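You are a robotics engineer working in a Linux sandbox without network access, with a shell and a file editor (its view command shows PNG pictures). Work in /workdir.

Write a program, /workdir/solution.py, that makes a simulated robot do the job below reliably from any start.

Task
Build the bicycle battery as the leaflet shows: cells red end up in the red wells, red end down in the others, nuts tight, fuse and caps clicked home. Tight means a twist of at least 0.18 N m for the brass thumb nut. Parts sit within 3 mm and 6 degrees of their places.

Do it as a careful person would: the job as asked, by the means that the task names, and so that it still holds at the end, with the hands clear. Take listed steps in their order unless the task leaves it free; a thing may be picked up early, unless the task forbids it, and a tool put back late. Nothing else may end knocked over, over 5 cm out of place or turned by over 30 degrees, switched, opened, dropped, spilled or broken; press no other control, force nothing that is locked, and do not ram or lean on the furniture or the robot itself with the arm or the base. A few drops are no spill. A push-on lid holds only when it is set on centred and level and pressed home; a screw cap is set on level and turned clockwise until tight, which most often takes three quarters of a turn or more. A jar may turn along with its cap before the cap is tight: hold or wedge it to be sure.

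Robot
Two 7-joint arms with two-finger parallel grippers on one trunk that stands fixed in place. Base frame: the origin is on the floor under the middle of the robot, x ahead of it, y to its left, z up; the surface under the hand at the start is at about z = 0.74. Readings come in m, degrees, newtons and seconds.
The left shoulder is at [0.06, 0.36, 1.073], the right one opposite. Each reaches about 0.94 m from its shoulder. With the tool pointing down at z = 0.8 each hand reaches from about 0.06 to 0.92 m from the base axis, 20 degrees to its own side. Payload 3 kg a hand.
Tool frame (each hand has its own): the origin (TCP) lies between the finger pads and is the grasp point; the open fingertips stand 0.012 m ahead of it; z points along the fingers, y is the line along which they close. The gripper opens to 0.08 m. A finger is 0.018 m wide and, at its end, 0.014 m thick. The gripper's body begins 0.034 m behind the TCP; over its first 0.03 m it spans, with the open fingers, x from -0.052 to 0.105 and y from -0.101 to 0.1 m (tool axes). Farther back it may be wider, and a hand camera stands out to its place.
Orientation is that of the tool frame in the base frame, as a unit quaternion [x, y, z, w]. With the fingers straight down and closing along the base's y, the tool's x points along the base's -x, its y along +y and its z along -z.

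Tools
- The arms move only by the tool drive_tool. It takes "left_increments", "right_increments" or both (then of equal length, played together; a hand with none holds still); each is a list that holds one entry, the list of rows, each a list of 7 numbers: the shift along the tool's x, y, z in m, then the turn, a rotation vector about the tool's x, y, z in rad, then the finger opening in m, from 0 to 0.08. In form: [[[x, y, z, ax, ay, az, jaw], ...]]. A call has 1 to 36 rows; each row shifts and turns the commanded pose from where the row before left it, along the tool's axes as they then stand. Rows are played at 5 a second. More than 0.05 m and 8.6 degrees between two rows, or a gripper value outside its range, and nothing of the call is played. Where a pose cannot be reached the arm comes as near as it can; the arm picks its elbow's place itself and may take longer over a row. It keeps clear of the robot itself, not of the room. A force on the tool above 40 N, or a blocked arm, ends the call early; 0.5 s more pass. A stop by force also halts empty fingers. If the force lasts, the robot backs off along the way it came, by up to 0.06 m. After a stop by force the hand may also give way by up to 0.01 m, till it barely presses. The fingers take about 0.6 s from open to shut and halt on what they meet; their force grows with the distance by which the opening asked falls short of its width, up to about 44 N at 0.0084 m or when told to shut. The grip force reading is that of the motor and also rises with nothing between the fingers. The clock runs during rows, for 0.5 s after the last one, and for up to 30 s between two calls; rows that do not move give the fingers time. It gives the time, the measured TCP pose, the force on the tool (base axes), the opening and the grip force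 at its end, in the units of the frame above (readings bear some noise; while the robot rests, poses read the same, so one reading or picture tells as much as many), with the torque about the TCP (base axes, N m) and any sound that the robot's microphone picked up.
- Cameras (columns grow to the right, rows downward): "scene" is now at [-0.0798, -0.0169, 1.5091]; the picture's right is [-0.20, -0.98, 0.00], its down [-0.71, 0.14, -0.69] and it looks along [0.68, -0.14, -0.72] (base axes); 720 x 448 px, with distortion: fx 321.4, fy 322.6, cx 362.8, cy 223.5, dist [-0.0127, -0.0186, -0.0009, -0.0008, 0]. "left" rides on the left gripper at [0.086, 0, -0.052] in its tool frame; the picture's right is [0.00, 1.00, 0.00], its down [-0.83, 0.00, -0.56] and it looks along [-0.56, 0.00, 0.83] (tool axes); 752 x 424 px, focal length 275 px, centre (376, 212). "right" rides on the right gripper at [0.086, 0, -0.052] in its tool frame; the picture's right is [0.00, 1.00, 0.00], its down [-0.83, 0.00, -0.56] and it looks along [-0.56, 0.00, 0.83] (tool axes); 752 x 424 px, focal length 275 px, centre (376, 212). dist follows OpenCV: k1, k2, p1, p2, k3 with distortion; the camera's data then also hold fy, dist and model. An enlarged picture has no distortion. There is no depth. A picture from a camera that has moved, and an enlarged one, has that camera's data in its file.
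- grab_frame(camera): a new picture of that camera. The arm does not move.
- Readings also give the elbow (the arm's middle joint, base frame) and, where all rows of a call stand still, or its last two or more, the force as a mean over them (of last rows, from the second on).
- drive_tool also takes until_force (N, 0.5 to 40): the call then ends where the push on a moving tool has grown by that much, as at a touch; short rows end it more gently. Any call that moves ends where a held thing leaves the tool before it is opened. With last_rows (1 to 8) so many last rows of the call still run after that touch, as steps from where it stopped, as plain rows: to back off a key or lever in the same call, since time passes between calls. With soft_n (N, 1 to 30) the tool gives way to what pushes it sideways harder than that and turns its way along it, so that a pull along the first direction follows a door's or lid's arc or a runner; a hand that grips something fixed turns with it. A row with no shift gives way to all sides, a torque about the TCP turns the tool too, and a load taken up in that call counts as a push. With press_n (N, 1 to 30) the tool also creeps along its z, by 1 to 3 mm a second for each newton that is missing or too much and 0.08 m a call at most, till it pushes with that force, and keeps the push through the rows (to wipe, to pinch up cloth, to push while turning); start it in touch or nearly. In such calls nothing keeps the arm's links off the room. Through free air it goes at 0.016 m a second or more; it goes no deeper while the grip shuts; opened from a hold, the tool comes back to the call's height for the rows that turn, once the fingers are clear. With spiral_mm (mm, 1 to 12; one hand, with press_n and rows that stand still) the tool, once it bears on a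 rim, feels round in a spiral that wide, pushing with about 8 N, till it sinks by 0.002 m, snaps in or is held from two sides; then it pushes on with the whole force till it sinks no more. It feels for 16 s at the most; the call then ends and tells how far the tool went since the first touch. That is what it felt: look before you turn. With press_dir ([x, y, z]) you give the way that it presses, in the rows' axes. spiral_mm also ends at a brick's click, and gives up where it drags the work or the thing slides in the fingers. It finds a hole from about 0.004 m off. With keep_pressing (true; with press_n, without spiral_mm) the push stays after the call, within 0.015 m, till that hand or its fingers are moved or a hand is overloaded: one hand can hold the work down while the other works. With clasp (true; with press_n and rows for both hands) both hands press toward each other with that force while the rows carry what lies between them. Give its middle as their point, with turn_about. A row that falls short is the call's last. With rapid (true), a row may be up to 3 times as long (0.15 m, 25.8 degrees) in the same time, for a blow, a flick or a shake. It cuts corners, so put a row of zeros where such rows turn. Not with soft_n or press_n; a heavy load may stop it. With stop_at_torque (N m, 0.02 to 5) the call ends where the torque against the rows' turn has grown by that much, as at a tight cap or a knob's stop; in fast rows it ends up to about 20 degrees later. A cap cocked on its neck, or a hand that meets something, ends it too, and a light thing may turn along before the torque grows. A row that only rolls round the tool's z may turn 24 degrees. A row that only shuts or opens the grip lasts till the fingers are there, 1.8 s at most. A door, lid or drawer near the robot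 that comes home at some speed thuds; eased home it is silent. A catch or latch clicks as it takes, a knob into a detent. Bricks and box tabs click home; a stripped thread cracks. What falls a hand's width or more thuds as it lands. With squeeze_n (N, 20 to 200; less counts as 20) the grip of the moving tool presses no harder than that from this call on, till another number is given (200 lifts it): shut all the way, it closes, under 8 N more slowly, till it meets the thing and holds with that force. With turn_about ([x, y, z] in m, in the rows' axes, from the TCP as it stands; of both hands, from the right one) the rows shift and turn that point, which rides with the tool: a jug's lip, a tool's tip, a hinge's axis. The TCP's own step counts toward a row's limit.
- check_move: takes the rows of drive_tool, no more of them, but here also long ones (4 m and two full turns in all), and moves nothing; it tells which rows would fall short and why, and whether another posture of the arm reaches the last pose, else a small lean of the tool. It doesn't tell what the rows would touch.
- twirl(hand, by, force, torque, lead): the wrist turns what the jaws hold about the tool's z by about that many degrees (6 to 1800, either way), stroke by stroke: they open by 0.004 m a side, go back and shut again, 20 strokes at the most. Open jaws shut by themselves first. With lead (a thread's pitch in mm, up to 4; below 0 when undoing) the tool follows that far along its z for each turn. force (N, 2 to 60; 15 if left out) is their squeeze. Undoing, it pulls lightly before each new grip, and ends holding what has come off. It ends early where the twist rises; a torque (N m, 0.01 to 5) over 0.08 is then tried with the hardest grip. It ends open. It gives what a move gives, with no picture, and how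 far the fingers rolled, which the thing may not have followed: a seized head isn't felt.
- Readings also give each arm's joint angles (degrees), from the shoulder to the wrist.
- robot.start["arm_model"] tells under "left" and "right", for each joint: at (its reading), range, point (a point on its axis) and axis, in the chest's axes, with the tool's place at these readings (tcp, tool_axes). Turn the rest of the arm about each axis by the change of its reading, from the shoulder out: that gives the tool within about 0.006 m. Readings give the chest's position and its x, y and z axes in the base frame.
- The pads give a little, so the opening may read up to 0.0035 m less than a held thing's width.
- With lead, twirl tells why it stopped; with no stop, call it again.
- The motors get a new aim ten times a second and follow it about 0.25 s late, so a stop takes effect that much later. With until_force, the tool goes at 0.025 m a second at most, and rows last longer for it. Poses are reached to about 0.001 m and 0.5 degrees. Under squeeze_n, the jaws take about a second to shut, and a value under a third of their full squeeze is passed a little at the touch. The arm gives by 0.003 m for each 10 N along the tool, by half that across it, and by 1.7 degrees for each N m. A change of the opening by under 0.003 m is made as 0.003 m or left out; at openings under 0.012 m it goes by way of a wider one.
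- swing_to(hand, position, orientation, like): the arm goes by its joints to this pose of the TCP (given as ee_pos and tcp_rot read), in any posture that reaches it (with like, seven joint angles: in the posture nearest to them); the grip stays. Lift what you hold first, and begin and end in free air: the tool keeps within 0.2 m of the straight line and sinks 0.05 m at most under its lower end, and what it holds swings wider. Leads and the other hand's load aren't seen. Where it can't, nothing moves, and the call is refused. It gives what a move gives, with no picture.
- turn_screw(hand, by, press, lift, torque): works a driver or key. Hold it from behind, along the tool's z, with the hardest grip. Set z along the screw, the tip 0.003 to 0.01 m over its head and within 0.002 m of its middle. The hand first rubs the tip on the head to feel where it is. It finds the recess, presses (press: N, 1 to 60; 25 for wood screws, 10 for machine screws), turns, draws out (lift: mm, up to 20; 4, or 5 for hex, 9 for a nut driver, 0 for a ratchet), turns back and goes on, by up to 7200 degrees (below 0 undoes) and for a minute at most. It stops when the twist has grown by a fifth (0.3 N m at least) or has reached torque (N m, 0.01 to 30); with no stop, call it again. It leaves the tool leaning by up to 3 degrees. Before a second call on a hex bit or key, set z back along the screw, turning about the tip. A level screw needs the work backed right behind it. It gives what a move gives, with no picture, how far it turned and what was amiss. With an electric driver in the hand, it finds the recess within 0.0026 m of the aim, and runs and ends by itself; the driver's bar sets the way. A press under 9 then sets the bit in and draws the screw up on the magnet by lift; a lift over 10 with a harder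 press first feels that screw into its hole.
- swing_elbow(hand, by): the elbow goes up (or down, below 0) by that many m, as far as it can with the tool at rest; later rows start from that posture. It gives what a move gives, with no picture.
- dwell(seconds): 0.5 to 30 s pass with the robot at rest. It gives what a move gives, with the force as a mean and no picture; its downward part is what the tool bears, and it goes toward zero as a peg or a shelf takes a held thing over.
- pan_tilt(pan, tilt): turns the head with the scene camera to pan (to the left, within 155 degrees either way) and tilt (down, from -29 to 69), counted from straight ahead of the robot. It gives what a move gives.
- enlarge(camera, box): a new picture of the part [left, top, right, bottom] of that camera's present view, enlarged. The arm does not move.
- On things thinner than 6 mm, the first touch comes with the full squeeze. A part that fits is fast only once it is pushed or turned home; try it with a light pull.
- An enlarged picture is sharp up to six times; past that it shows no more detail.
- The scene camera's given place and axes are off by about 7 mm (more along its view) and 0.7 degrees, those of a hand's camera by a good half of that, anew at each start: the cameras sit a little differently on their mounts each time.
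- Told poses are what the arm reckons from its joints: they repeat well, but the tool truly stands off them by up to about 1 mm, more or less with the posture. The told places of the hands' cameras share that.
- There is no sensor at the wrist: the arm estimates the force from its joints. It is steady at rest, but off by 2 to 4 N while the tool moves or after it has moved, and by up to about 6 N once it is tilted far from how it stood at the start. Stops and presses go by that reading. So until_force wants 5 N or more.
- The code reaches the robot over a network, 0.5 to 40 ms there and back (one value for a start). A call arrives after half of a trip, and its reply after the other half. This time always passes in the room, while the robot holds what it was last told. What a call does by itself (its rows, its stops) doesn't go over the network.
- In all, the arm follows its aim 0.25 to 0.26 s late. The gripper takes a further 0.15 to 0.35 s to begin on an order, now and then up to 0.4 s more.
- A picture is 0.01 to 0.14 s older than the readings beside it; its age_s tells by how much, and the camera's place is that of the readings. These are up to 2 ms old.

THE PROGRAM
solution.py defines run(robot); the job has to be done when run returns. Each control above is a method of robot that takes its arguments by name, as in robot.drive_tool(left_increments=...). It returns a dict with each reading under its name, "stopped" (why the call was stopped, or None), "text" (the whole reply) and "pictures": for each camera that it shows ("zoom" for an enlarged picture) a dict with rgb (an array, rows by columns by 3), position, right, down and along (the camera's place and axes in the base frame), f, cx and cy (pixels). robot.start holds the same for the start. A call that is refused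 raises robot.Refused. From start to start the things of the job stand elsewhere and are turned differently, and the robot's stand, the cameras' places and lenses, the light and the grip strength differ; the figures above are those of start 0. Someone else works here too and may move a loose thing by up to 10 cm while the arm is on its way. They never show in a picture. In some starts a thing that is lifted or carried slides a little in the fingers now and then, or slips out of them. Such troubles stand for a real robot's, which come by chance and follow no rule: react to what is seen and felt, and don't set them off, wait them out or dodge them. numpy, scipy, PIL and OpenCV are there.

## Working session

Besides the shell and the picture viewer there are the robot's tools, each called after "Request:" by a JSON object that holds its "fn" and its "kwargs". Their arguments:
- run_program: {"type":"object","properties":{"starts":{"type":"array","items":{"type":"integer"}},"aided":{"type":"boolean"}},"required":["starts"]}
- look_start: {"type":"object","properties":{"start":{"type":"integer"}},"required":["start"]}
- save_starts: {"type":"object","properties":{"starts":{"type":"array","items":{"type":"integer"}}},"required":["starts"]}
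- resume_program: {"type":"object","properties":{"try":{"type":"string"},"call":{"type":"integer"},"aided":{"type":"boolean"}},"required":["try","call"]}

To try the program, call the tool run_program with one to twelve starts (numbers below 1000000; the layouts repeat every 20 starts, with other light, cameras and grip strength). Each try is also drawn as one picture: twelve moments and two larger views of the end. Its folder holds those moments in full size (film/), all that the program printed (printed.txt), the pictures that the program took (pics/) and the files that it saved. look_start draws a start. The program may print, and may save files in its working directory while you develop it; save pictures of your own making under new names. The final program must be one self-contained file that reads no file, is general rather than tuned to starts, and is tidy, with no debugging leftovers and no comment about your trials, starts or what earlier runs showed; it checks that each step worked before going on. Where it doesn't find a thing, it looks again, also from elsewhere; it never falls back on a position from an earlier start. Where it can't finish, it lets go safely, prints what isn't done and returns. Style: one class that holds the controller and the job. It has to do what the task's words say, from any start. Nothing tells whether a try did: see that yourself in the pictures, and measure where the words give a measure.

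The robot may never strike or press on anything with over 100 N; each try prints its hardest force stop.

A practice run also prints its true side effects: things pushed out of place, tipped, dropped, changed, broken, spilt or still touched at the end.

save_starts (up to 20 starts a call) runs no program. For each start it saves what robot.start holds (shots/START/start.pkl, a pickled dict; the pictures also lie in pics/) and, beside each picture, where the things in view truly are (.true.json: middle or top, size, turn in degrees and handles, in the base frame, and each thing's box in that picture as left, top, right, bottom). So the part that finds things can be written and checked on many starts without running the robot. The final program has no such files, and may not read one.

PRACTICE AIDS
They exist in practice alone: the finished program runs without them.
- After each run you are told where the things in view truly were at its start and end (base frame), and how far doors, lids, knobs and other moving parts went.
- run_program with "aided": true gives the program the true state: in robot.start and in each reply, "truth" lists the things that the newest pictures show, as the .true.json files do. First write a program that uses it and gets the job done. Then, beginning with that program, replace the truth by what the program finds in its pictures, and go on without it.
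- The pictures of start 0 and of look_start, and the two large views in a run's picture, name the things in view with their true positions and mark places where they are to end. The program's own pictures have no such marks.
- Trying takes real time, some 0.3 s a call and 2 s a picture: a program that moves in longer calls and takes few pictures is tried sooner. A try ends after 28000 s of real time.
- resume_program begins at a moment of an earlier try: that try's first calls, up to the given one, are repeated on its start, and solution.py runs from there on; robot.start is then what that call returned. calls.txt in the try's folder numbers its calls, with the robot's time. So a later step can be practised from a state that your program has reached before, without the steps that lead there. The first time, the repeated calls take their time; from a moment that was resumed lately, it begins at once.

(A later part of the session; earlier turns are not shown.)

View /workdir/v/a.png

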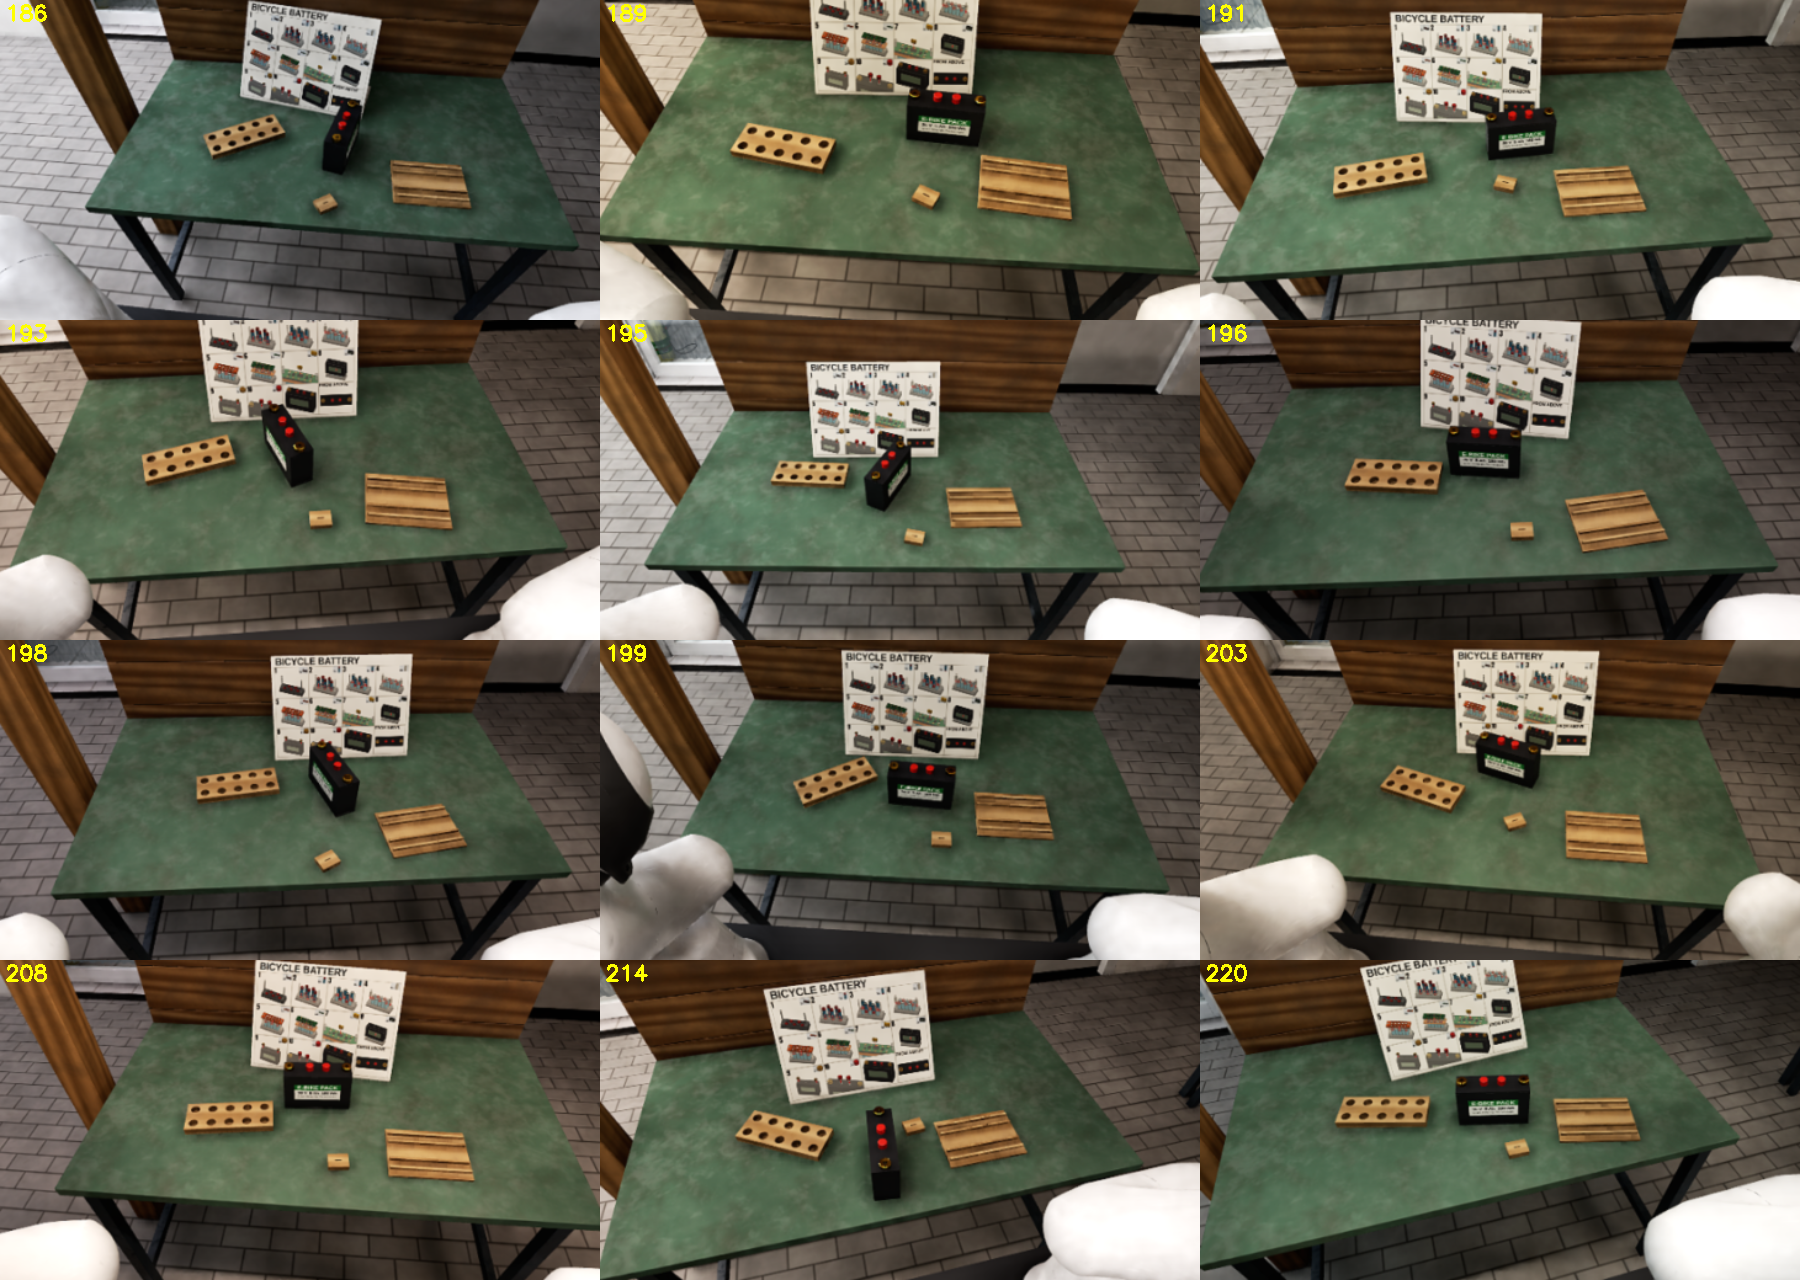

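```bash
cd /workdir && grep -n "def \|^class " src/e_job.py && grep -n "not on its seat" src/e_job.py
```

```text
18:class Trouble(Exception):
22:class Job:
25:    def __init__(self, robot):
39:    def run(self):
55:    def advance(self):
66:    def finish(self):
84:    def note(self, reply):
88:    def tcp(self, hand):
93:    def opening(self, hand):
96:    def clicked(self):
99:    def picture(self, hand, window=None):
106:    def close_up(self, hand, *bodies, rim=8.0):
121:    def play(self, hand, poses, **options):
132:    def move(self, hand, *goals, step=45.0, **options):
136:    def set_jaw(self, hand, opening, **options):
140:    def lower(self, hand, goal, force=10):
150:    def settle(self, hand, goal):
158:    def unwind(self, hand):
169:    def bulk(self, hand):
175:    def aloft(self, hand, frame):
179:    def has_leeway(self, tool):
183:    def kept_in(self, tool):
188:    def rise(self, hand):
199:    def travel(self, hand, goal, jaw=None, parking=False):
221:    def park(self, hand):
227:    def holds(self, hand):
230:    def held_body(self):
233:    def loose(self):
237:    def seats(self):
240:    def battery(self):
243:    def bodies(self, but=None):
247:    def terrain(self, but=None):
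255:    def survey(self):
273:    def search(self):
285:    def search_strays(self):
299:    def identify(self):
322:    def trust(self, thing):
328:    def calibrate(self):
347:    def locate_battery(self, hand, kind):
367:    def ways(self, kind, frames, holds, terrain, aim, spare=0):
397:    def setbacks(self, hand, tool):
402:    def ways_at(self, frame, holds, terrain, aim):
406:    def seat_costs(self):
414:    def free_places(self, kind):
427:    def rests(self):
434:    def relays(self, costs):
447:    def load_way(self, frames, aim):
454:    def best_pick(self):
468:    def look_closely(self, hand, thing, views):
479:    def visit(self, thing):
489:    def take(self):
517:    def stand_up(self, hand, cover):
538:    def nudges(self, thing):
570:    def nudge(self, thing):
581:    def slides(self, thing):
608:    def make_room(self, thing):
622:    def grasp(self, hand, thing, grip):
645:    def leave_edge(self, hand):
655:    def check_load(self):
660:    def measure_load(self):
679:    def put(self):
689:    def set_down(self, frames, onward=None):
712:    def let_go(self):
717:    def peek(self, hand, tool, aside):
729:    def insert(self, way, step):
755:    def plug_in(self, way):
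768:    def aim_at_slot(self, seat, tool):
786:    def push_in(self, way):
809:    def confirm(self, hand, step):
830:    def find_on_seat(self, hand, step, likely):
845:    def hover(self, hand, step, grip):
856:    def press(self, hand, step, force):
866:    def straighten(self, hand, step):
878:    def search_seats(self):
897:    def roll(self, hand, start, axis, by, step, lead=0.0, **options):
903:    def screw_down(self, hand, step):
923:    def regrip(self, hand, step):
942:def run(robot):
816:                raise Trouble("it is not on its seat")
```

```bash
cd /workdir && sed -n 745,900p src/e_job.py
```

```text
        self.heard = ""
        if kind == "fuse":
            self.plug_in(way)
        elif not self.push_in(way):
            raise Trouble("it didn't go in")
        if kind == "nut":
            self.screw_down(hand, step)
        self.let_go()
        self.confirm(hand, step)

    def plug_in(self, way):
        """Pushes the fuse into its narrow slot, harder each time till it snaps in."""
        hand, handling, tool = self.load.hand, HANDLING["fuse"], way.tool
        for more in (0, 3, 6):
            self.move(hand, raised(tool, handling.entry + 3.5), step=3)
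            tool = self.aim_at_slot(way.frame, tool)
            self.settle(hand, raised(tool, handling.entry + 2))
            self.move(hand, raised(tool, -16), step=1, until_force=handling.push + more)
            self.check_load()
            if self.clicked():
                return
            self.measure_load()

    def aim_at_slot(self, seat, tool):
        """Corrects the tool's pose at the fuse's seat by a close-up of the slot and the blades.

        The blades' distance from the camera is taken halfway between what was known and what they show.
        """
        (held, shape), socket = self.held_body(), placed(SHAPE["board"][1:3], at(z=-9.4))
        view = self.close_up(self.load.hand, (seat, socket), rim=12)
        ray = (held - view.camera)[:3, 3]
        guesses = [at(*ray * far / norm(ray)) @ held for far in (0, 2, -2, 4, -4)]
        blades = best_of(fit([view], shape[1:], guess, (10, 0.5, 10, 1, 1, 1), 0.6, [(guess, shape[:1])], view.tcp)
                         for guess in guesses)
        slot = fit([view], socket, seat, (1, 0.5, 0.5, 0.05, 0.05, 0.1), 1.5, [(held, shape)], seat)
        if slot.support < 0.7:
            return tool
        if blades.support > 0.9 and blades.count > FEW:
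            self.load = self.load._replace(pose=inv(view.tcp) @ at(*(blades.pose - held)[:3, 3] / 2) @ held)
        return at(*(slot.pose - seat)[:2, 3]) @ seat @ inv(self.load.pose)

    def push_in(self, way):
        """Lowers the load onto its seat, centring it anew if it catches. Tells whether it may be let go."""
        hand, kind = self.load[:2]
        handling, tight = HANDLING[kind], kind in SITS_ON
        top, end = handling.entry + 3, -16 if tight else way.lift or -2.5
        for _ in range(3):
            self.settle(hand, raised(way.tool, top))
            heights = {z for z in [*np.arange(top - 2, top - 11, -2), end + 4, end + 2] if end < z < top} | {end}
            self.move(hand, *[raised(way.tool, height) for height in sorted(heights, reverse=True)],
                      step=2 if tight else 5, until_force=handling.push)
            self.check_load()
            if tight and not self.clicked():
                self.measure_load()
            part = self.held_body()[0]
            height = (part - way.frame)[2, 3]
            if kind == "nut" and height < 3:
                raise Trouble("its thread doesn't catch")
            guided = height < (handling.entry - 1.4 if tight else handling.drop + 2.5)
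            if self.clicked() or guided and tilt_of(part) < 8:
                return True
            top = self.tcp(hand)[2, 3] - way.tool[2, 3] + 1
        return tight

    def confirm(self, hand, step):
        """Presses a part home where it needs that, and ticks its step off if it then sits right."""
        kind = step[0]
        self.rise(hand)
        for force in (24, 30, 35, 38, None):
            part = self.find_on_seat(hand, step, HANDLING[kind].entry / 2)
            if part is None:
                raise Trouble("it is not on its seat")
            height = (part - self.base @ step[1])[2, 3]
            if height < 2.9 and (kind not in SITS_ON or self.clicked() or force is None and height < 1):
                break
            if force is None or kind in ("nut", "spacer"):
                raise Trouble("it doesn't go down")
            if kind == "fuse" and (height > 3.7 or tilt_of(part) > 8):
                hand = self.straighten(hand, step)
            hand = self.press(hand, step, force)
        self.todo = [other for other in self.todo if other is not step]
        self.built.append(step)
        self.mapped &= kind != "board"
        self.astray = False

    def find_on_seat(self, hand, step, likely):
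        """The pose of a part on its seat, looked for there and at a likely height over it; None if it is not seen."""
        kind, seat = step[0], self.base @ step[1]
        view = self.close_up(hand, (seat, SHAPE[kind]), rim=20)
        rest = [other for other in [("base", at()), *self.built] if other is not step]
        others = [(self.base @ place, SHAPE[name]) for name, place in rest]
        others += [thing.body for thing in self.things] + [self.held_body()] * self.holds(hand)
        best = best_of(fit([view], SHAPE[kind], raised(seat, up), (0.6, 0.6, 3, 0.5, 0.5, 0.5), 2.5, others)
                       for up in (0, likely))
        if kind == "fuse" and best.support < 0.75:
            tipped = [seat @ pose((-tip / 12, 0, 4), (0, tip, 0)) for tip in (-24, -12, 12, 24)]
            best = best_of([best] + [fit([view], SHAPE[kind], one, (2, 2, 2, 5, 5, 5), 2.5, others) for one in tipped])
        seen = best.support > (0.55 if kind in ("fuse", "nut") else 0.72) and has_its_colour(kind, best.pose, view)
        return best.pose if seen else None

    def hover(self, hand, step, grip):
        """Goes over a seat with this hand or, if need be, the other. Gives the hand and its pose for the grip."""
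        kind, seat = step
        ways = self.ways(kind, [self.base @ seat @ turn for turn in symmetries(kind)], [grip], self.terrain(), "seat")
        if not ways:
            raise Trouble("no hand can get at it")
        hand = hand if (hand, 0) in ways else next(iter(ways))[0]
        tool = inv(self.base) @ ways[hand, 0].tool
        self.travel(hand, self.base @ tool, jaw=40)
        return hand, self.locate_battery(hand, kind) @ tool

    def press(self, hand, step, force):
        """Pushes a part down with the shut fingers. Tells which hand did it."""
        top = max(prism.high for prism in SHAPE[step[0]] if prism.x == 0)
        hand, tool = self.hover(hand, step, Grip(at(z=top + 12) @ downward(90), -HANDLING[step[0]].play, 0))
        self.jaw[hand] = 0.0
        self.move(hand, raised(tool, self.tcp(hand)[2, 3] - tool[2, 3]), raised(tool, -22), step=2, until_force=force)
        self.jaw[hand] = 40.0
        self.rise(hand)
        return hand

    def straighten(self, hand, step):
        """Takes a fuse that stands high or tipped in its slot by its faces, then by its ends, and pushes it on."""
        body, handling = SHAPE["fuse"][0], HANDLING["fuse"]
        for yaw, width in ((0, 2 * body.half_y), (90, 2 * body.half_x)):
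            hand, tool = self.hover(hand, step, Grip(at(z=handling.height) @ downward(yaw), width, 0))
            self.lower(hand, raised(tool, handling.entry))
            self.set_jaw(hand, 0, squeeze_n=handling.squeeze)
            self.move(hand, raised(tool, -10), step=1, until_force=handling.push)
            self.set_jaw(hand, 40)
            self.rise(hand)
        return hand

    def search_seats(self):
        """Looks whether a part that went astray is on a seat, and goes on with it there. Tells if so."""
        kind = self.todo[0][0]
        for step in self.seats():
            self.things = [thing for thing in self.things if not thing.is_like(Thing(kind, self.base @ step[1]))]
            ways = self.ways_at(self.base @ step[1], grips(kind), self.terrain(), "seat")
            if ways:
                (hand, index), way = min(ways.items(), key=lambda item: item[1].cost)
                self.travel(hand, way.tool, jaw=grips(kind)[index].width + HANDLING[kind].play)
                self.locate_battery(hand, kind)
                if self.find_on_seat(hand, step, HANDLING[kind].entry) is not None:
                    if kind == "nut":
                        self.screw_down(hand, step)
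                    self.confirm(hand, step)
                    return True
        return False

    # ------------------------------------------------------------------------------- the nuts

    def roll(self, hand, start, axis, by, step, lead=0.0, **options):
        """Turns the tool from a pose clockwise about an upright axis, going down by the lead in each turn."""
        angles = np.linspace(0, by, math.ceil(abs(by) / step) + 1)
        poses = [at(*axis, -lead * a / 360, -a) @ at(*-axis) @ start for a in angles]
```

```bash
cd /workdir && sed -n 18,120p src/e_job.py; sed -n 255,366p src/e_job.py
```

```text
class Trouble(Exception):
    """A step went wrong; the table is looked over before it is tried again."""


class Job:
    """Controls the robot and builds the battery."""

    def __init__(self, robot):
        self.robot, self.reading, self.heard = robot, dict(robot.start), ""
        chest = pose(1000 * np.array(self.reading["chest position"]))
        self.arm = {hand: Arm(self.reading["arm_model"][hand], chest) for hand in HANDS}
        self.jaw = {hand: self.opening(hand) for hand in HANDS}
        self.lens = {hand: robot.grab_frame(camera=hand)["pictures"][hand] for hand in HANDS}
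        self.mount = {hand: inv(self.tcp(hand)) @ camera_pose(self.lens[hand]) for hand in HANDS}
        self.calibrated, self.mapped, self.astray, self.out = False, False, False, set(HANDS)
        self.todo, self.built, self.things = list(STEPS), [], []
        self.base = self.load = None
        self.wood = self.free = np.zeros(MAP_SIZE, bool)
        self.inland = self.leeway = np.full(MAP_SIZE, np.inf)
        self.doubts, self.balked, self.sweeps = [], [], []

    def run(self):
        tries, sure = 0, False
        while self.todo and tries < TRIES:
            left, tries = len(self.todo), tries + 1
            try:
                if not sure or not (self.load or self.mapped and self.loose()):
                    self.survey()
                sure = True
                self.advance()
            except (Trouble, self.robot.Refused) as trouble:
                print(f"{self.todo[0][0]}: {trouble}")
                sure = False
            if len(self.todo) < left:
                tries, self.balked = 0, []
        self.finish()

    def advance(self):
        """Brings the next part to its seat, or to a place from which that can be done."""
        if not self.calibrated:
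            self.calibrate()
        elif self.load:
            self.put()
        elif self.astray or not self.loose():
            self.search()
        else:
            self.take()

    def finish(self):
        """Puts down what is still held, takes the hands away and tells how far the job got."""
        with suppress(Trouble, self.robot.Refused):
            if self.load:
                self.set_down(self.rests())
        with suppress(Trouble, self.robot.Refused):
            if self.load:
                tool = self.tcp(self.load.hand)
                self.move(self.load.hand, raised(tool, TABLE - tool[2, 3]), step=5, until_force=6)
                self.let_go()
        for hand in list(self.out):
            with suppress(Trouble, self.robot.Refused):
                self.park(hand)
        missing = [f"{count} x {kind}" for kind, count in Counter(kind for kind, _ in self.todo).items()]
        print("Not done: " + ", ".join(missing) if missing else "The battery is built.")

    # ------------------------------------------------------------------------------- readings

    def note(self, reply):
        self.reading.update(reply)
        self.heard += "".join(line for line in reply["text"].splitlines() if line.startswith("heard"))

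    def tcp(self, hand):
        frame = pose(1000 * np.array(self.reading[hand + "_ee_pos"], float))
        frame[:3, :3] = Rotation.from_quat(self.reading[hand + "_tcp_rot"]).as_matrix()
        return frame

    def opening(self, hand):
        return float(np.clip(1000 * self.reading[hand + "_gripper_width"], 0, 80))

    def clicked(self):
        return "snap" in self.heard or "click" in self.heard

    def picture(self, hand, window=None):
        if window is None:
            picture = self.robot.grab_frame(camera=hand)["pictures"][hand]
        else:
            picture = self.robot.enlarge(camera=hand, box=[int(v) for v in window])["pictures"]["zoom"]
        return View(picture, hand, self.tcp(hand), self.opening(hand), self.mount[hand])

    def close_up(self, hand, *bodies, rim=8.0):
        """An enlarged picture that shows the bodies and a rim around them."""
        lens = self.lens[hand]
        full, centre = np.array(lens["rgb"].shape[1::-1]), (lens["cx"], lens["cy"])
        local = carry(inv(self.tcp(hand) @ self.mount[hand]), np.vstack([corners(*body) for body in bodies]))
        scale = lens["f"] / np.maximum(local[:, 2:], 20)
        low = np.clip((scale * (local[:, :2] - rim)).min(0) + centre, 0, full)
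        high = np.clip((scale * (local[:, :2] + rim)).max(0) + centre, 0, full)
        zoom = np.clip(((high - low) / full).max(), 0.22, 1)
        size = np.round(full * zoom)
        corner = np.round(np.clip((low + high - size) / 2, 0, full - size))
        return self.picture(hand, None if zoom > 0.93 else [*corner, *(corner + size)])

    # --------------------------------------------------------------------------------- moving

    def survey(self):
        """Looks over the table, from more places while a big thing or the next part is missing."""
        if self.load:
            with suppress(Trouble):
                self.set_down(self.rests())
        self.sweeps, self.mapped = [], self.load is None
        for lookouts in LOOKOUTS:
            for hand, tool in lookouts:
                if not self.holds(hand):
                    with suppress(Trouble):
                        self.travel(hand, tool, jaw=80)
                    self.sweeps.append([self.picture(hand, tile) for tile in TILES])
            missing = self.identify()
            if not any(missing[kind] for kind in ("leaflet", "base", "cover", *PLATES, self.todo[0][0])):
                return
        if self.base is None:
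            raise Trouble("the base is not found")

    def search(self):
        """Looks for a part that went astray: on the seats, then askew or on other things."""
        if self.search_seats():
            return
        self.astray = False
        if len(self.loose()) < len(self.seats()):
            self.search_strays()
        if not self.loose():
            self.doubts = []
            raise Trouble("it is not found")
        self.take()

    def search_strays(self):
        """Goes through the survey's pictures again, less the known small things. All views must agree on a find."""
        tops, terrain = [TopView(views) for views in self.sweeps], self.terrain()
        known = self.things + [Thing(kind, self.base @ seat, shape=[rod(10.5, 64, 70)] if "cell" in kind else None)
                               for kind, seat in self.built]
        for top in tops:
            top.remove([thing.body for thing in known if thing.kind not in ("cover", *PLATES)])
        strays = find_strays(tops, self.todo[0][0], np.maximum(terrain.height, self.wood * (TABLE + 11)))
        strays = sorted(filter(terrain.bears, strays), key=lambda thing: -thing.quality * self.trust(thing))[:24]
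        for thing in strays:
            found = thing.locate([view for views in self.sweeps for view in views[1:]], self.bodies())
            thing.pose, thing.quality = found.pose, found.support
        self.things += choose(filter(terrain.bears, strays), {self.todo[0][0]: 1}, self.trust)

    def identify(self):
        """Finds the things in the survey's pictures. Tells how many of each kind are missing.

        A thing that doesn't show this time is taken to be where it was, unless there is doubt about it.
        """
        tops, known = [TopView(views) for views in self.sweeps], self.things
        wanted = Counter(["leaflet", "base"] + [kind for kind, _ in self.todo[self.load is not None:]])
        self.things = find_things(tops, [LEAFLET], wanted, self.trust)
        for base in find_things(tops, [battery_look(self.built, self.base)], wanted, self.trust, self.battery()):
            self.base = base.pose
        for looks in LOOKS:
            self.things += find_things(tops, looks, wanted, self.trust)
        self.things += choose([thing for thing in known if self.trust(thing) == 1], wanted, self.trust, self.things)
        free = np.max([top.shows(TABLE, "table") & top.table for top in tops], 0)
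        wood = np.max([top.shows(WOOD_TOP - 6, "brass orange") & top.table for top in tops], 0)
        self.free = cv2.morphologyEx(free, cv2.MORPH_CLOSE, np.ones((3, 3))) > 0
        self.wood = cv2.morphologyEx(wood * ~self.free, cv2.MORPH_OPEN, np.ones((3, 3))) > 0
        if not self.calibrated:
            table = np.max([top.table for top in tops], 0)
            in_front = PLACES[..., 0] < PLACES[table.any(1).argmax(), 0, 0] + 280
            self.inland, self.leeway = depths(table), depths(table | in_front)
        return wanted

    def trust(self, thing):
        """Less for a thing where one like it could not be taken; none for one that is built in."""
        if any(thing.is_like(Thing(kind, self.base @ seat)) for kind, seat in self.built):
            return 0.0
        return 0.8 ** sum(map(thing.is_like, self.doubts))

    def calibrate(self):
        """Finds how each hand's camera sits on its mount, from pictures of the base."""
        for hand in sorted(HANDS, key=lambda hand: hand not in self.out):
            arm, views = self.arm[hand], []
            bearing, away = arm.bearing(self.base), norm(self.base[:2, 3] - arm.shoulder[:2])
            for turn, height, back in ((0, 230, 150), (-85, 270, 0), (-85, 160, 0), (85, 160, 0), (85, 270, 0)):
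                place = at(*arm.shoulder[:2], TABLE + height, bearing) @ at(min(away - 20, 720) - back)
                tool = place @ downward(turn)
                self.travel(hand, raised(tool, self.terrain().lift([tool], self.bulk(hand), 20)[0]), jaw=80)
                views.append(self.close_up(hand, (self.base, self.battery()), rim=15))
            found = fit_mount(views, Thing("base", self.base, (6, 6, 5, 0.3, 0.3, 3), self.battery()))
            if found.support < 0.5:
                raise Trouble("the base is not where it was seen")
            self.base, self.mount[hand] = found.pose, views[0].mount
        for view in sum(self.sweeps, []):
            view.mount = self.mount[view.hand]
        self.identify()
        self.base, self.calibrated = found.pose, True

    def locate_battery(self, hand, kind):
        """Looks at the battery. Gives its pose by the part on which a part of this kind sits."""
        view = self.close_up(hand, (self.base, self.battery()))
        others = [thing.body for thing in self.things] + [self.held_body()] * self.holds(hand)
        fits = (fit([view], self.battery(), at(*shift) @ self.base, (3, 3, 0.3, 0.05, 0.05, 2), 4, others)
                for shift in [(0, 0, 0)] + ring(7, 0, 6))
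        whole = next(fits)
        if whole.support < 0.65:
            whole = best_of([whole, *(one for one in fits if one.support > whole.support + 0.2)])
        if whole.support < 0.35:
            raise Trouble("the battery is not where it was seen")
        parts = [(name, placed(SHAPE[name], seat)) for name, seat in [("base", at())] + self.built]
        host = SITS_ON.get(kind, "base")
        others += [(whole.pose, shape) for name, shape in parts if name != host]
        found = fit([view], dict(parts)[host], whole.pose, (0.6, 0.6, 0.2, 0.05, 0.05, 0.4), 1.2, others)
        self.base = at(*whole.pose[:2, 3], TABLE, yaw_of(whole.pose))
        return at(*found.pose[:2, 3], TABLE, yaw_of(found.pose))

    # ------------------------------------------------------------------------------- planning
```

```bash
cd /workdir && awk '$2>590 && $2<850' runs/069_start193/calls.txt | awk '{printf "%s %s %s | ", $1,$2,$4}' | fold -w 4000; ls runs/069_start193/pics | grep png | awk -F_ '$1>440 && $1<600' | tr '\n' ' '
```

```text
367 590.8 drive_tool | 368 590.8 enlarge | 369 593.1 drive_tool | 370 594.4 drive_tool | 371 594.4 enlarge | 372 596.9 drive_tool | 373 601.6 drive_tool | 374 601.6 enlarge | 375 601.6 enlarge | 376 605.8 drive_tool | 377 605.8 enlarge | 378 607.0 drive_tool | 379 607.0 enlarge | 380 608.2 drive_tool | 381 613.1 drive_tool | 382 614.5 drive_tool | 383 616.4 drive_tool | 384 616.4 enlarge | 385 617.7 drive_tool | 386 620.6 swing_to | 387 625.1 drive_tool | 388 626.6 drive_tool | 389 628.3 swing_to | 390 631.7 drive_tool | 391 631.7 enlarge | 392 634.1 drive_tool | 393 634.1 grab_frame | 394 636.4 drive_tool | 395 638.2 drive_tool | 396 638.2 grab_frame | 397 639.7 drive_tool | 398 643.0 drive_tool | 399 645.9 drive_tool | 400 645.9 grab_frame | 401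 645.9 enlarge | 402 645.9 enlarge | 403 645.9 enlarge | 404 645.9 enlarge | 405 646.0 enlarge | 406 646.0 enlarge | 407 648.9 drive_tool | 408 651.6 drive_tool | 409 651.6 grab_frame | 410 651.6 enlarge | 411 651.7 enlarge | 412 651.7 enlarge | 413 651.7 enlarge | 414 651.7 enlarge | 415 651.7 enlarge | 416 661.9 drive_tool | 417 661.9 enlarge | 418 662.0 enlarge | 419 662.1 enlarge | 420 666.4 drive_tool | 421 670.1 drive_tool | 422 670.1 grab_frame | 423 670.1 enlarge | 424 670.1 enlarge | 425 670.1 enlarge | 426 670.1 enlarge | 427 670.1 enlarge | 428 670.1 enlarge | 429 673.0 drive_tool | 430 675.8 drive_tool | 431 675.8 grab_frame | 432 675.8 enlarge | 433 675.8 enlarge | 434 675.8 enlarge | 435 675.8 enlarge | 436 675.8 enlarge | 437 675.8 enlarge | 438 685.8 drive_tool | 439 685.8 enlarge | 440 686.0 enlarge | 441 686.1 enlarge | 442 690.3 drive_tool | 443 694.2 drive_tool | 444 694.2 grab_frame | 445 694.2 enlarge | 446 694.2 enlarge | 447 694.2 enlarge | 448 694.2 enlarge | 449 694.3 enlarge | 450 694.3 enlarge | 451 697.4 drive_tool | 452 700.1 drive_tool | 453 700.1 grab_frame | 454 700.1 enlarge | 455 700.1 enlarge | 456 700.1 enlarge | 457 700.1 enlarge | 458 700.2 enlarge | 459 700.2 enlarge | 460 710.1 drive_tool | 461 710.1 enlarge | 462 710.3 enlarge | 463 710.4 enlarge | 464 714.6 drive_tool | 465 718.1 drive_tool | 466 718.1 grab_frame | 467 718.1 enlarge | 468 718.1 enlarge | 469 718.1 enlarge | 470 718.2 enlarge | 471 718.2 enlarge | 472 718.2 enlarge | 473 721.1 drive_tool | 474 723.6 drive_tool | 475 723.6 grab_frame | 476 723.7 enlarge | 477 723.7 enlarge | 478 723.7 enlarge | 479 723.7 enlarge | 480 723.7 enlarge | 481 723.7 enlarge | 482 733.3 drive_tool | 483 733.3 enlarge | 484 733.5 enlarge | 485 733.5 enlarge | 486 737.8 drive_tool | 487 740.9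 drive_tool | 488 740.9 grab_frame | 489 740.9 enlarge | 490 740.9 enlarge | 491 740.9 enlarge | 492 740.9 enlarge | 493 741.0 enlarge | 494 741.0 enlarge | 495 744.7 drive_tool | 496 747.4 drive_tool | 497 747.4 grab_frame | 498 747.4 enlarge | 499 747.4 enlarge | 500 747.4 enlarge | 501 747.4 enlarge | 502 747.5 enlarge | 503 747.5 enlarge | 504 757.7 drive_tool | 505 757.7 enlarge | 506 757.9 grab_frame | 507 761.4 drive_tool | 508 761.4 enlarge | 509 763.8 drive_tool | 510 763.8 grab_frame | 511 766.1 drive_tool | 512 768.1 drive_tool | 513 768.1 grab_frame | 514 770.7 drive_tool | 515 774.1 drive_tool | 516 774.1 grab_frame | 517 774.1 enlarge | 518 776.1 drive_tool | 519 779.2 drive_tool | 520 784.4 drive_tool | 521 785.7 drive_tool | 522 787.4 drive_tool | 523 787.4 enlarge | 524 789.5 drive_tool | 525 789.5 enlarge | 526 796.0 drive_tool | 527 796.0 enlarge | 528 798.2 drive_tool | 529 799.5 drive_tool | 530 799.5 enlarge | 531 802.0 drive_tool | 532 806.9 drive_tool | 533 806.9 enlarge | 534 806.9 enlarge | 535 808.9 drive_tool | 536 808.9 enlarge | 537 810.2 drive_tool | 538 811.3 drive_tool | 539 812.4 drive_tool | 540 813.5 drive_tool | 541 814.5 drive_tool | 542 820.8 drive_tool | 543 822.1 drive_tool | 544 825.5 drive_tool | 545 825.5 enlarge | 546 825.6 enlarge | 547 826.8 drive_tool | 548 828.0 drive_tool | 549 829.1 drive_tool | 550 830.2 drive_tool | 551 831.5 drive_tool | 552 838.8 drive_tool | 55
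3 840.1 drive_tool | 554 843.4 drive_tool | 555 843.4 enlarge | 556 843.5 enlarge | 557 844.7 drive_tool | 558 845.8 drive_tool | 559 846.9 drive_tool | 560 848.0 drive_tool | 561 849.3 drive_tool | 441_left.png 442_zoom.png 443_zoom.png 444_zoom.png 445_zoom.png 446_zoom.png 447_zoom.png 450_right.png 451_zoom.png 452_zoom.png 453_zoom.png 454_zoom.png 455_zoom.png 456_zoom.png 458_zoom.png 459_zoom.png 460_zoom.png 463_left.png 464_zoom.png 465_zoom.png 466_zoom.png 467_zoom.png 468_zoom.png 469_zoom.png 473_right.png 474_zoom.png 475_zoom.png 476_zoom.png 477_zoom.png 478_zoom.png 479_zoom.png 481_zoom.png 482_zoom.png 483_zoom.png 486_left.png 487_zoom.png 488_zoom.png 489_zoom.png 490_zoom.png 491_zoom.png 492_zoom.png 495_right.png 496_zoom.png 497_zoom.png 498_zoom.png 499_zoom.png 500_zoom.png 501_zoom.png 504_zoom.png 505_zoom.png 506_zoom.png 509_left.png 510_zoom.png 511_zoom.png 512_zoom.png 513_zoom.png 514_zoom.png 515_zoom.png 518_right.png 519_zoom.png 520_zoom.png 521_zoom.png 522_zoom.png 523_zoom.png 524_zoom.png 526_zoom.png 527_zoom.png 528_zoom.png 531_left.png 532_zoom.png 533_zoom.png 534_zoom.png 535_zoom.png 536_zoom.png 537_zoom.png 540_right.png 541_zoom.png 542_zoom.png 543_zoom.png 544_zoom.png 545_zoom.png 546_zoom.png 549_zoom.png 550_right.png 552_zoom.png 554_right.png 557_right.png 560_right.png 561_zoom.png 567_zoom.png 569_zoom.png 571_zoom.png 575_zoom.png 578_zoom.png 579_zoom.png 581_zoom.png 590_zoom.png 591_zoom.png 
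```

```bash
cd /workdir && cat > /tmp/mm.py <<'E'
import cv2,glob,numpy as np,sys
r=sys.argv[1]; ims=[]
for n in sys.argv[2:]:
    f=glob.glob(f'/workdir/runs/{r}/pics/{int(n):03d}_*.png')
    for g in f:
        im=cv2.imread(g); im=cv2.resize(im,(600,338)); cv2.putText(im,g.split('/')[-1],(5,20),0,0.6,(0,255,255),2); ims.append(im)
while len(ims)%3: ims.append(ims[-1]*0)
cv2.imwrite('/workdir/v/a.png',np.vstack([np.hstack(ims[i:i+3]) for i in range(0,len(ims),3)]))
E
ls runs/069_start193/pics | grep png | awk -F_ '$1>420 && $1<442' | tr '\n' ' '; python3 /tmp/mm.py 069_start193 433 435 438 441 458 459 460 549 550 552 554 557
```

```text
424_zoom.png 431_zoom.png 433_right.png 437_right.png 441_left.png 
```

View /workdir/v/a.png

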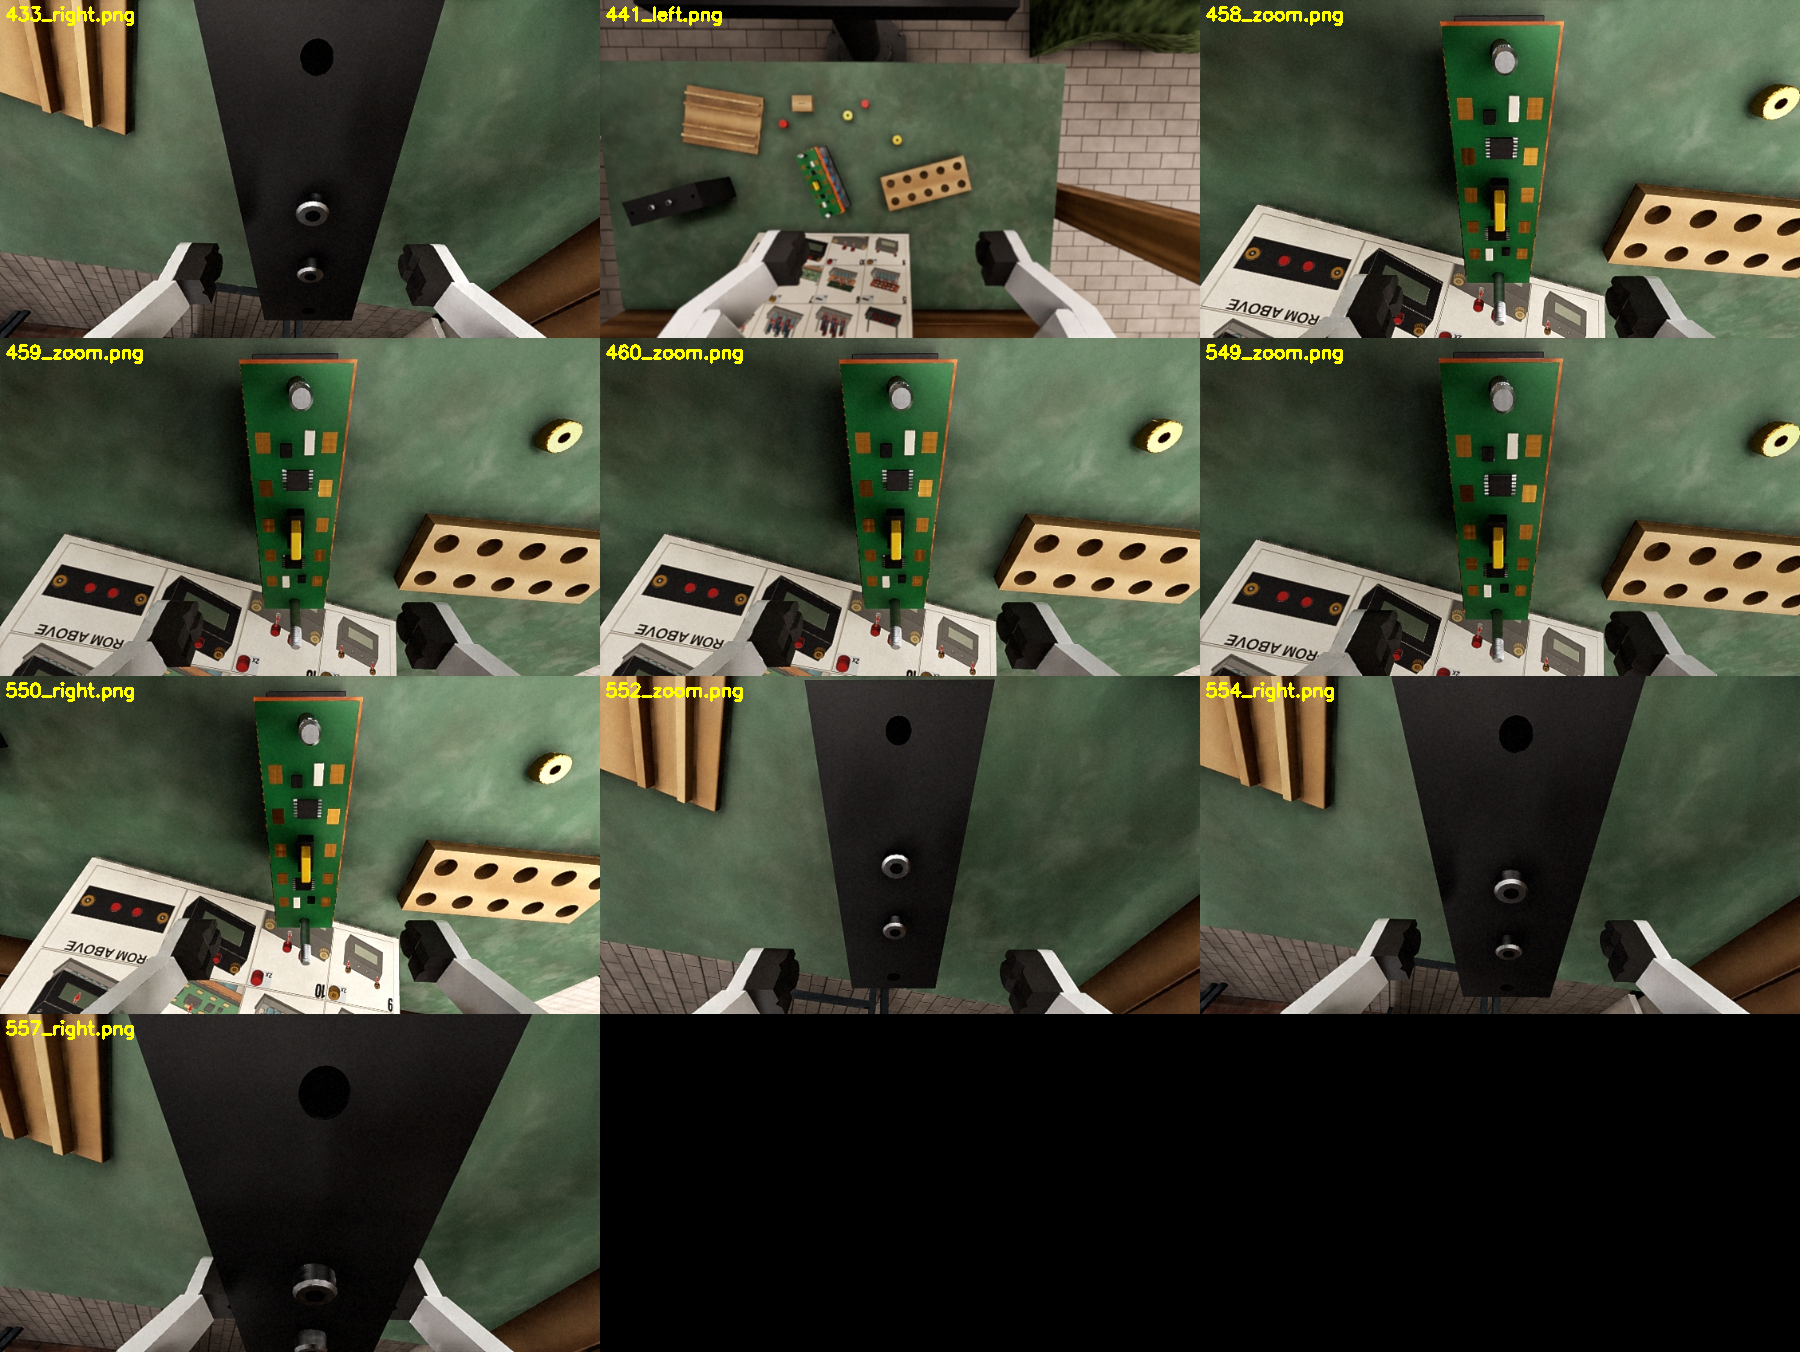

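```bash
cd /workdir && sed -n 85,135p src/c_survey.py; grep -n "cover" src/c_parts.py; cat dev/oj.py
```

```text
    x, y, *shift = np.linalg.lstsq(rows[:, :4], rows[:, 4], rcond=None)[0]
    for view in views:
        view.mount = at(*shift) @ view.mount
    frame = at(x, y, TABLE, yaw_of(best_of(seen).pose))
    for reach in (5, 2):
        frame = fit(views, base.shape, at(*frame[:2, 3], TABLE, yaw_of(frame)), (10, 10, 0.05, 0.05, 0.05, 3), reach,
                    mount_spread=(4, 4, 5, 0.5, 0.5, 0.5)).pose
    return Fit(frame, min(fit([view], base.shape, frame, [0.01] * 6, 0).support for view in views), 0)


def has_its_colour(kind, frame, view):
    """Tells a plate from what lies under it, a fuse from wood, and a standing cell's ends apart."""
    if kind in PLATES and tilt_of(frame) < 60:
        hue, saturation = view.colours(carry(frame, grid((-78, -66, 66, 78), (-18, -10, 10, 18), [10])))
        votes, least = (saturation > 0.25) & (abs(wrap(hue - (30 if kind == "holder" else 140))) < 45), 0.3
    elif kind == "fuse":
        tint = (1, 10) @ view.colours(carry(frame, grid(range(-6, 7, 3), [0], (12, 15, 17))))
        around = (1, 10) @ view.colours(carry(frame, grid((-6, 0, 6), (-9, 9), [7])))
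        votes, least = (tint > min(42, np.median([42, *around + 8]))) & (tint < 80), 0.5
    elif "cell" in kind and not 30 < tilt_of(frame) < 150:
        upright = tilt_of(frame) < 90
        hue, saturation = view.colours(carry(frame, ring(9.5, 69.5 if upright else 0.5, 24)))
        votes, least = ((abs(wrap(hue)) < 35) & (saturation > 0.12)) == ((kind == "red cell") == upright), 0.5
    else:
        return True
    return votes.sum() >= least * len(votes)


class TopView:
    """The colours in a wide picture and its enlarged parts, laid out as a map of the table."""

    def __init__(self, views):
        self.views, self.labels, self.layers = views, [], {}
        wide = views[0]
        some = wide.rgb[::4, ::4].reshape(-1, 3)
        green = some[some[:, 1] > np.maximum(some[:, 0], some[:, 2]) + 3]
        gain = TABLE_COLOUR / np.median(green, 0) if len(green) > 100 else 1.0
        for view in views:
            pixels = np.mgrid[4:view.rgb.shape[0]:8, 4:view.rgb.shape[1]:8][::-1].transpose(1, 2, 0)
            same = sample(wide.rgb, (pixels - view.centre) * wide.f / view.f + wide.centre)
            exposure = np.median(same) / max(np.median(sample(view.rgb, pixels)), 1)
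            self.labels.append(self.label(view.rgb * np.float32(gain * exposure)))
        self.remove([(wide.tcp, fingers(wide.jaw))])
        green = cv2.morphologyEx(self.shows(TABLE, "table"), cv2.MORPH_OPEN, np.ones((15, 15)))
        patches = [p for p in cv2.findContours(green, cv2.RETR_EXTERNAL, cv2.CHAIN_APPROX_SIMPLE)[0]
                   if cv2.contourArea(p) > 2500]
        self.table = np.zeros(MAP_SIZE, np.uint8)
        if patches:
            cv2.fillConvexPoly(self.table, cv2.convexHull(np.vstack(patches)), 1)

    @staticmethod
46:    "cover": [box(176, 59.6, 0, 107)] + [rod(4.4, 107, 107, e * STUD_X) for e in ENDS]
58:         + [("holder", at(z=66)), ("board", at(z=78)), ("fuse", at(z=87.4)), ("cover", at(z=8))]
61:SITS_ON = {"fuse": "board", "cap": "cover"}
77:    "cover": Handling(101, 18, 40, 1, 82, 1, 25, 170, 7),
112:    elif kind == "cover":
199:    Look("cover", at(), HALF_TURN, LEVEL, {
217:    Look("cover", tipped("cover"), range(0, 360, 4), LEVEL, {
import sys; sys.argv=['x']; exec(open('/workdir/dev/lg.py').read())
import time
def job(run,call=None,nsweeps=2):
    R=Run(run); c,tag,blob=[s for s in R.states if call is None or s[0]==call][-1]; st=pickle.loads(zlib.decompress(blob))
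    j=Job.__new__(Job); j.__dict__.update({k:v for k,v in st.items() if k not in('things','built','load')})
    j.things=[Thing(k,p,ASKEW if a else LEVEL) for k,p,a in st['things']]; j.built=[STEPS[i] for i in st['built']]; j.todo=[x for i,x in enumerate(STEPS) if i not in st['built']]
    j.load=st['load'] and Load(*st['load']); j.balked=[]; j.doubts=[]
    if 'leeway' not in st and 'inland' in st: t=j.inland>0; j.leeway=depths(t|(PLACES[...,0]<PLACES[t.any(1).argmax(),0,0]+280))
    start=pickle.load(open('/workdir/shots/0/start.pkl','rb')); j.arm={h:Arm(start['arm_model'][h],pose(1000*np.array(start['chest position']))) for h in HANDS}
    N=5 if int(run[:3])<26 else 7
    ns=[n for n,v in enumerate(R.views) if v['call']<=c and v['tag'] in('run','skip','EXPERIMENT')][-N*nsweeps:]
    j.sweeps=[[R.view(n,j.mount[R.views[n]['hand']]) for n in ns[i:i+N]] for i in range(0,len(ns),N)]
    return j
def show(j): print(' '.join(f"{t.kind[:3]}{t.quality*100:.0f}({t.middle[0]:.0f},{t.middle[1]:.0f},{t.middle[2]:.0f},t{tilt_of(t.pose):.0f})" for t in j.things))
def front(j,kind): j.todo=[x for x in j.todo if x[0]==kind]+[x for x in j.todo if x[0]!=kind]
def plan(j,thing):
    t=time.time(); front(j,thing.kind); onward=j.seat_costs(); holds=grips(thing.kind)
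    picks=list(j.ways_at(thing.pose,holds,j.terrain(thing),'take').items()); relay=not any(k in onward for k,_ in picks)
    if relay: j.relays(onward)
    tot=[w.cost+onward.get(k,np.inf) for k,w in picks]
    if not picks: return 'NO PICK'
    k,w=picks[np.argmin(tot)]
    return f"{len(picks)} picks, best {min(tot):.0f} {k} slant {slant_of(w.tool):.0f} lift {w.lift:.1f} {'relay' if relay else ''} {time.time()-t:.0f}s"
def labelim(top,i):
    pal={'table':(0,90,0),'green':(0,255,0),'dark':(30,30,30),'red':(255,0,0),'orange':(255,140,0),'wood':(140,90,40),'brass':None,'yellow':(255,255,0),'blue':(0,120,255),'white':(255,255,255),'grey':(140,140,140)}
    L=top.labels[i]; im=np.full(L.shape+(3,),(90,0,90),np.uint8)
    for n in ['grey','table','dark','green','red','wood','orange','blue','white','yellow']:
        im[L>>list(COLOURS).index(n)&1>0]=pal[n]
    return im
def crops(j,p,r=40,size=240):
    out=[]
    for views in j.sweeps:
        top=TopView(views)
        for i,v in list(enumerate(views))[1:]:
            u=v.project(np.array(p,float))
            if v.inside(u,10):
                h=r*v.f/norm(v.camera[:3,3]-p); M=np.array([[size/2/h,0,size/2-u[0]*size/2/h],[0,size/2/h,size/2-u[1]*size/2/h]])
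                out+=[cv2.warpAffine(u8(v),M,(size,size),flags=cv2.INTER_CUBIC),cv2.warpAffine(labelim(top,i),M,(size,size),flags=cv2.INTER_NEAREST)]
    return out
def tmap(j,c,r=200,marks=()):
    T=j.terrain(); h=np.maximum(T.height,j.wood*WOOD_TOP)-TABLE
    im=cv2.applyColorMap(np.uint8(np.clip(np.sqrt(np.maximum(h,0))*20,0,255)),cv2.COLORMAP_TURBO)[...,::-1].copy(); im[(h<=0)&~j.free]=90
    for m in marks: i,k=map_index(np.array(m,float)); cv2.circle(im,(int(k),int(i)),2,(255,255,255),-1)
    i,k=map_index(np.array(c,float)); n=r//2; im=np.pad(im,((n,n),(n,n),(0,0)))[i:i+2*n,k:k+2*n][::-1,::-1]
    return cv2.resize(im,(380,380),interpolation=cv2.INTER_NEAREST)
```

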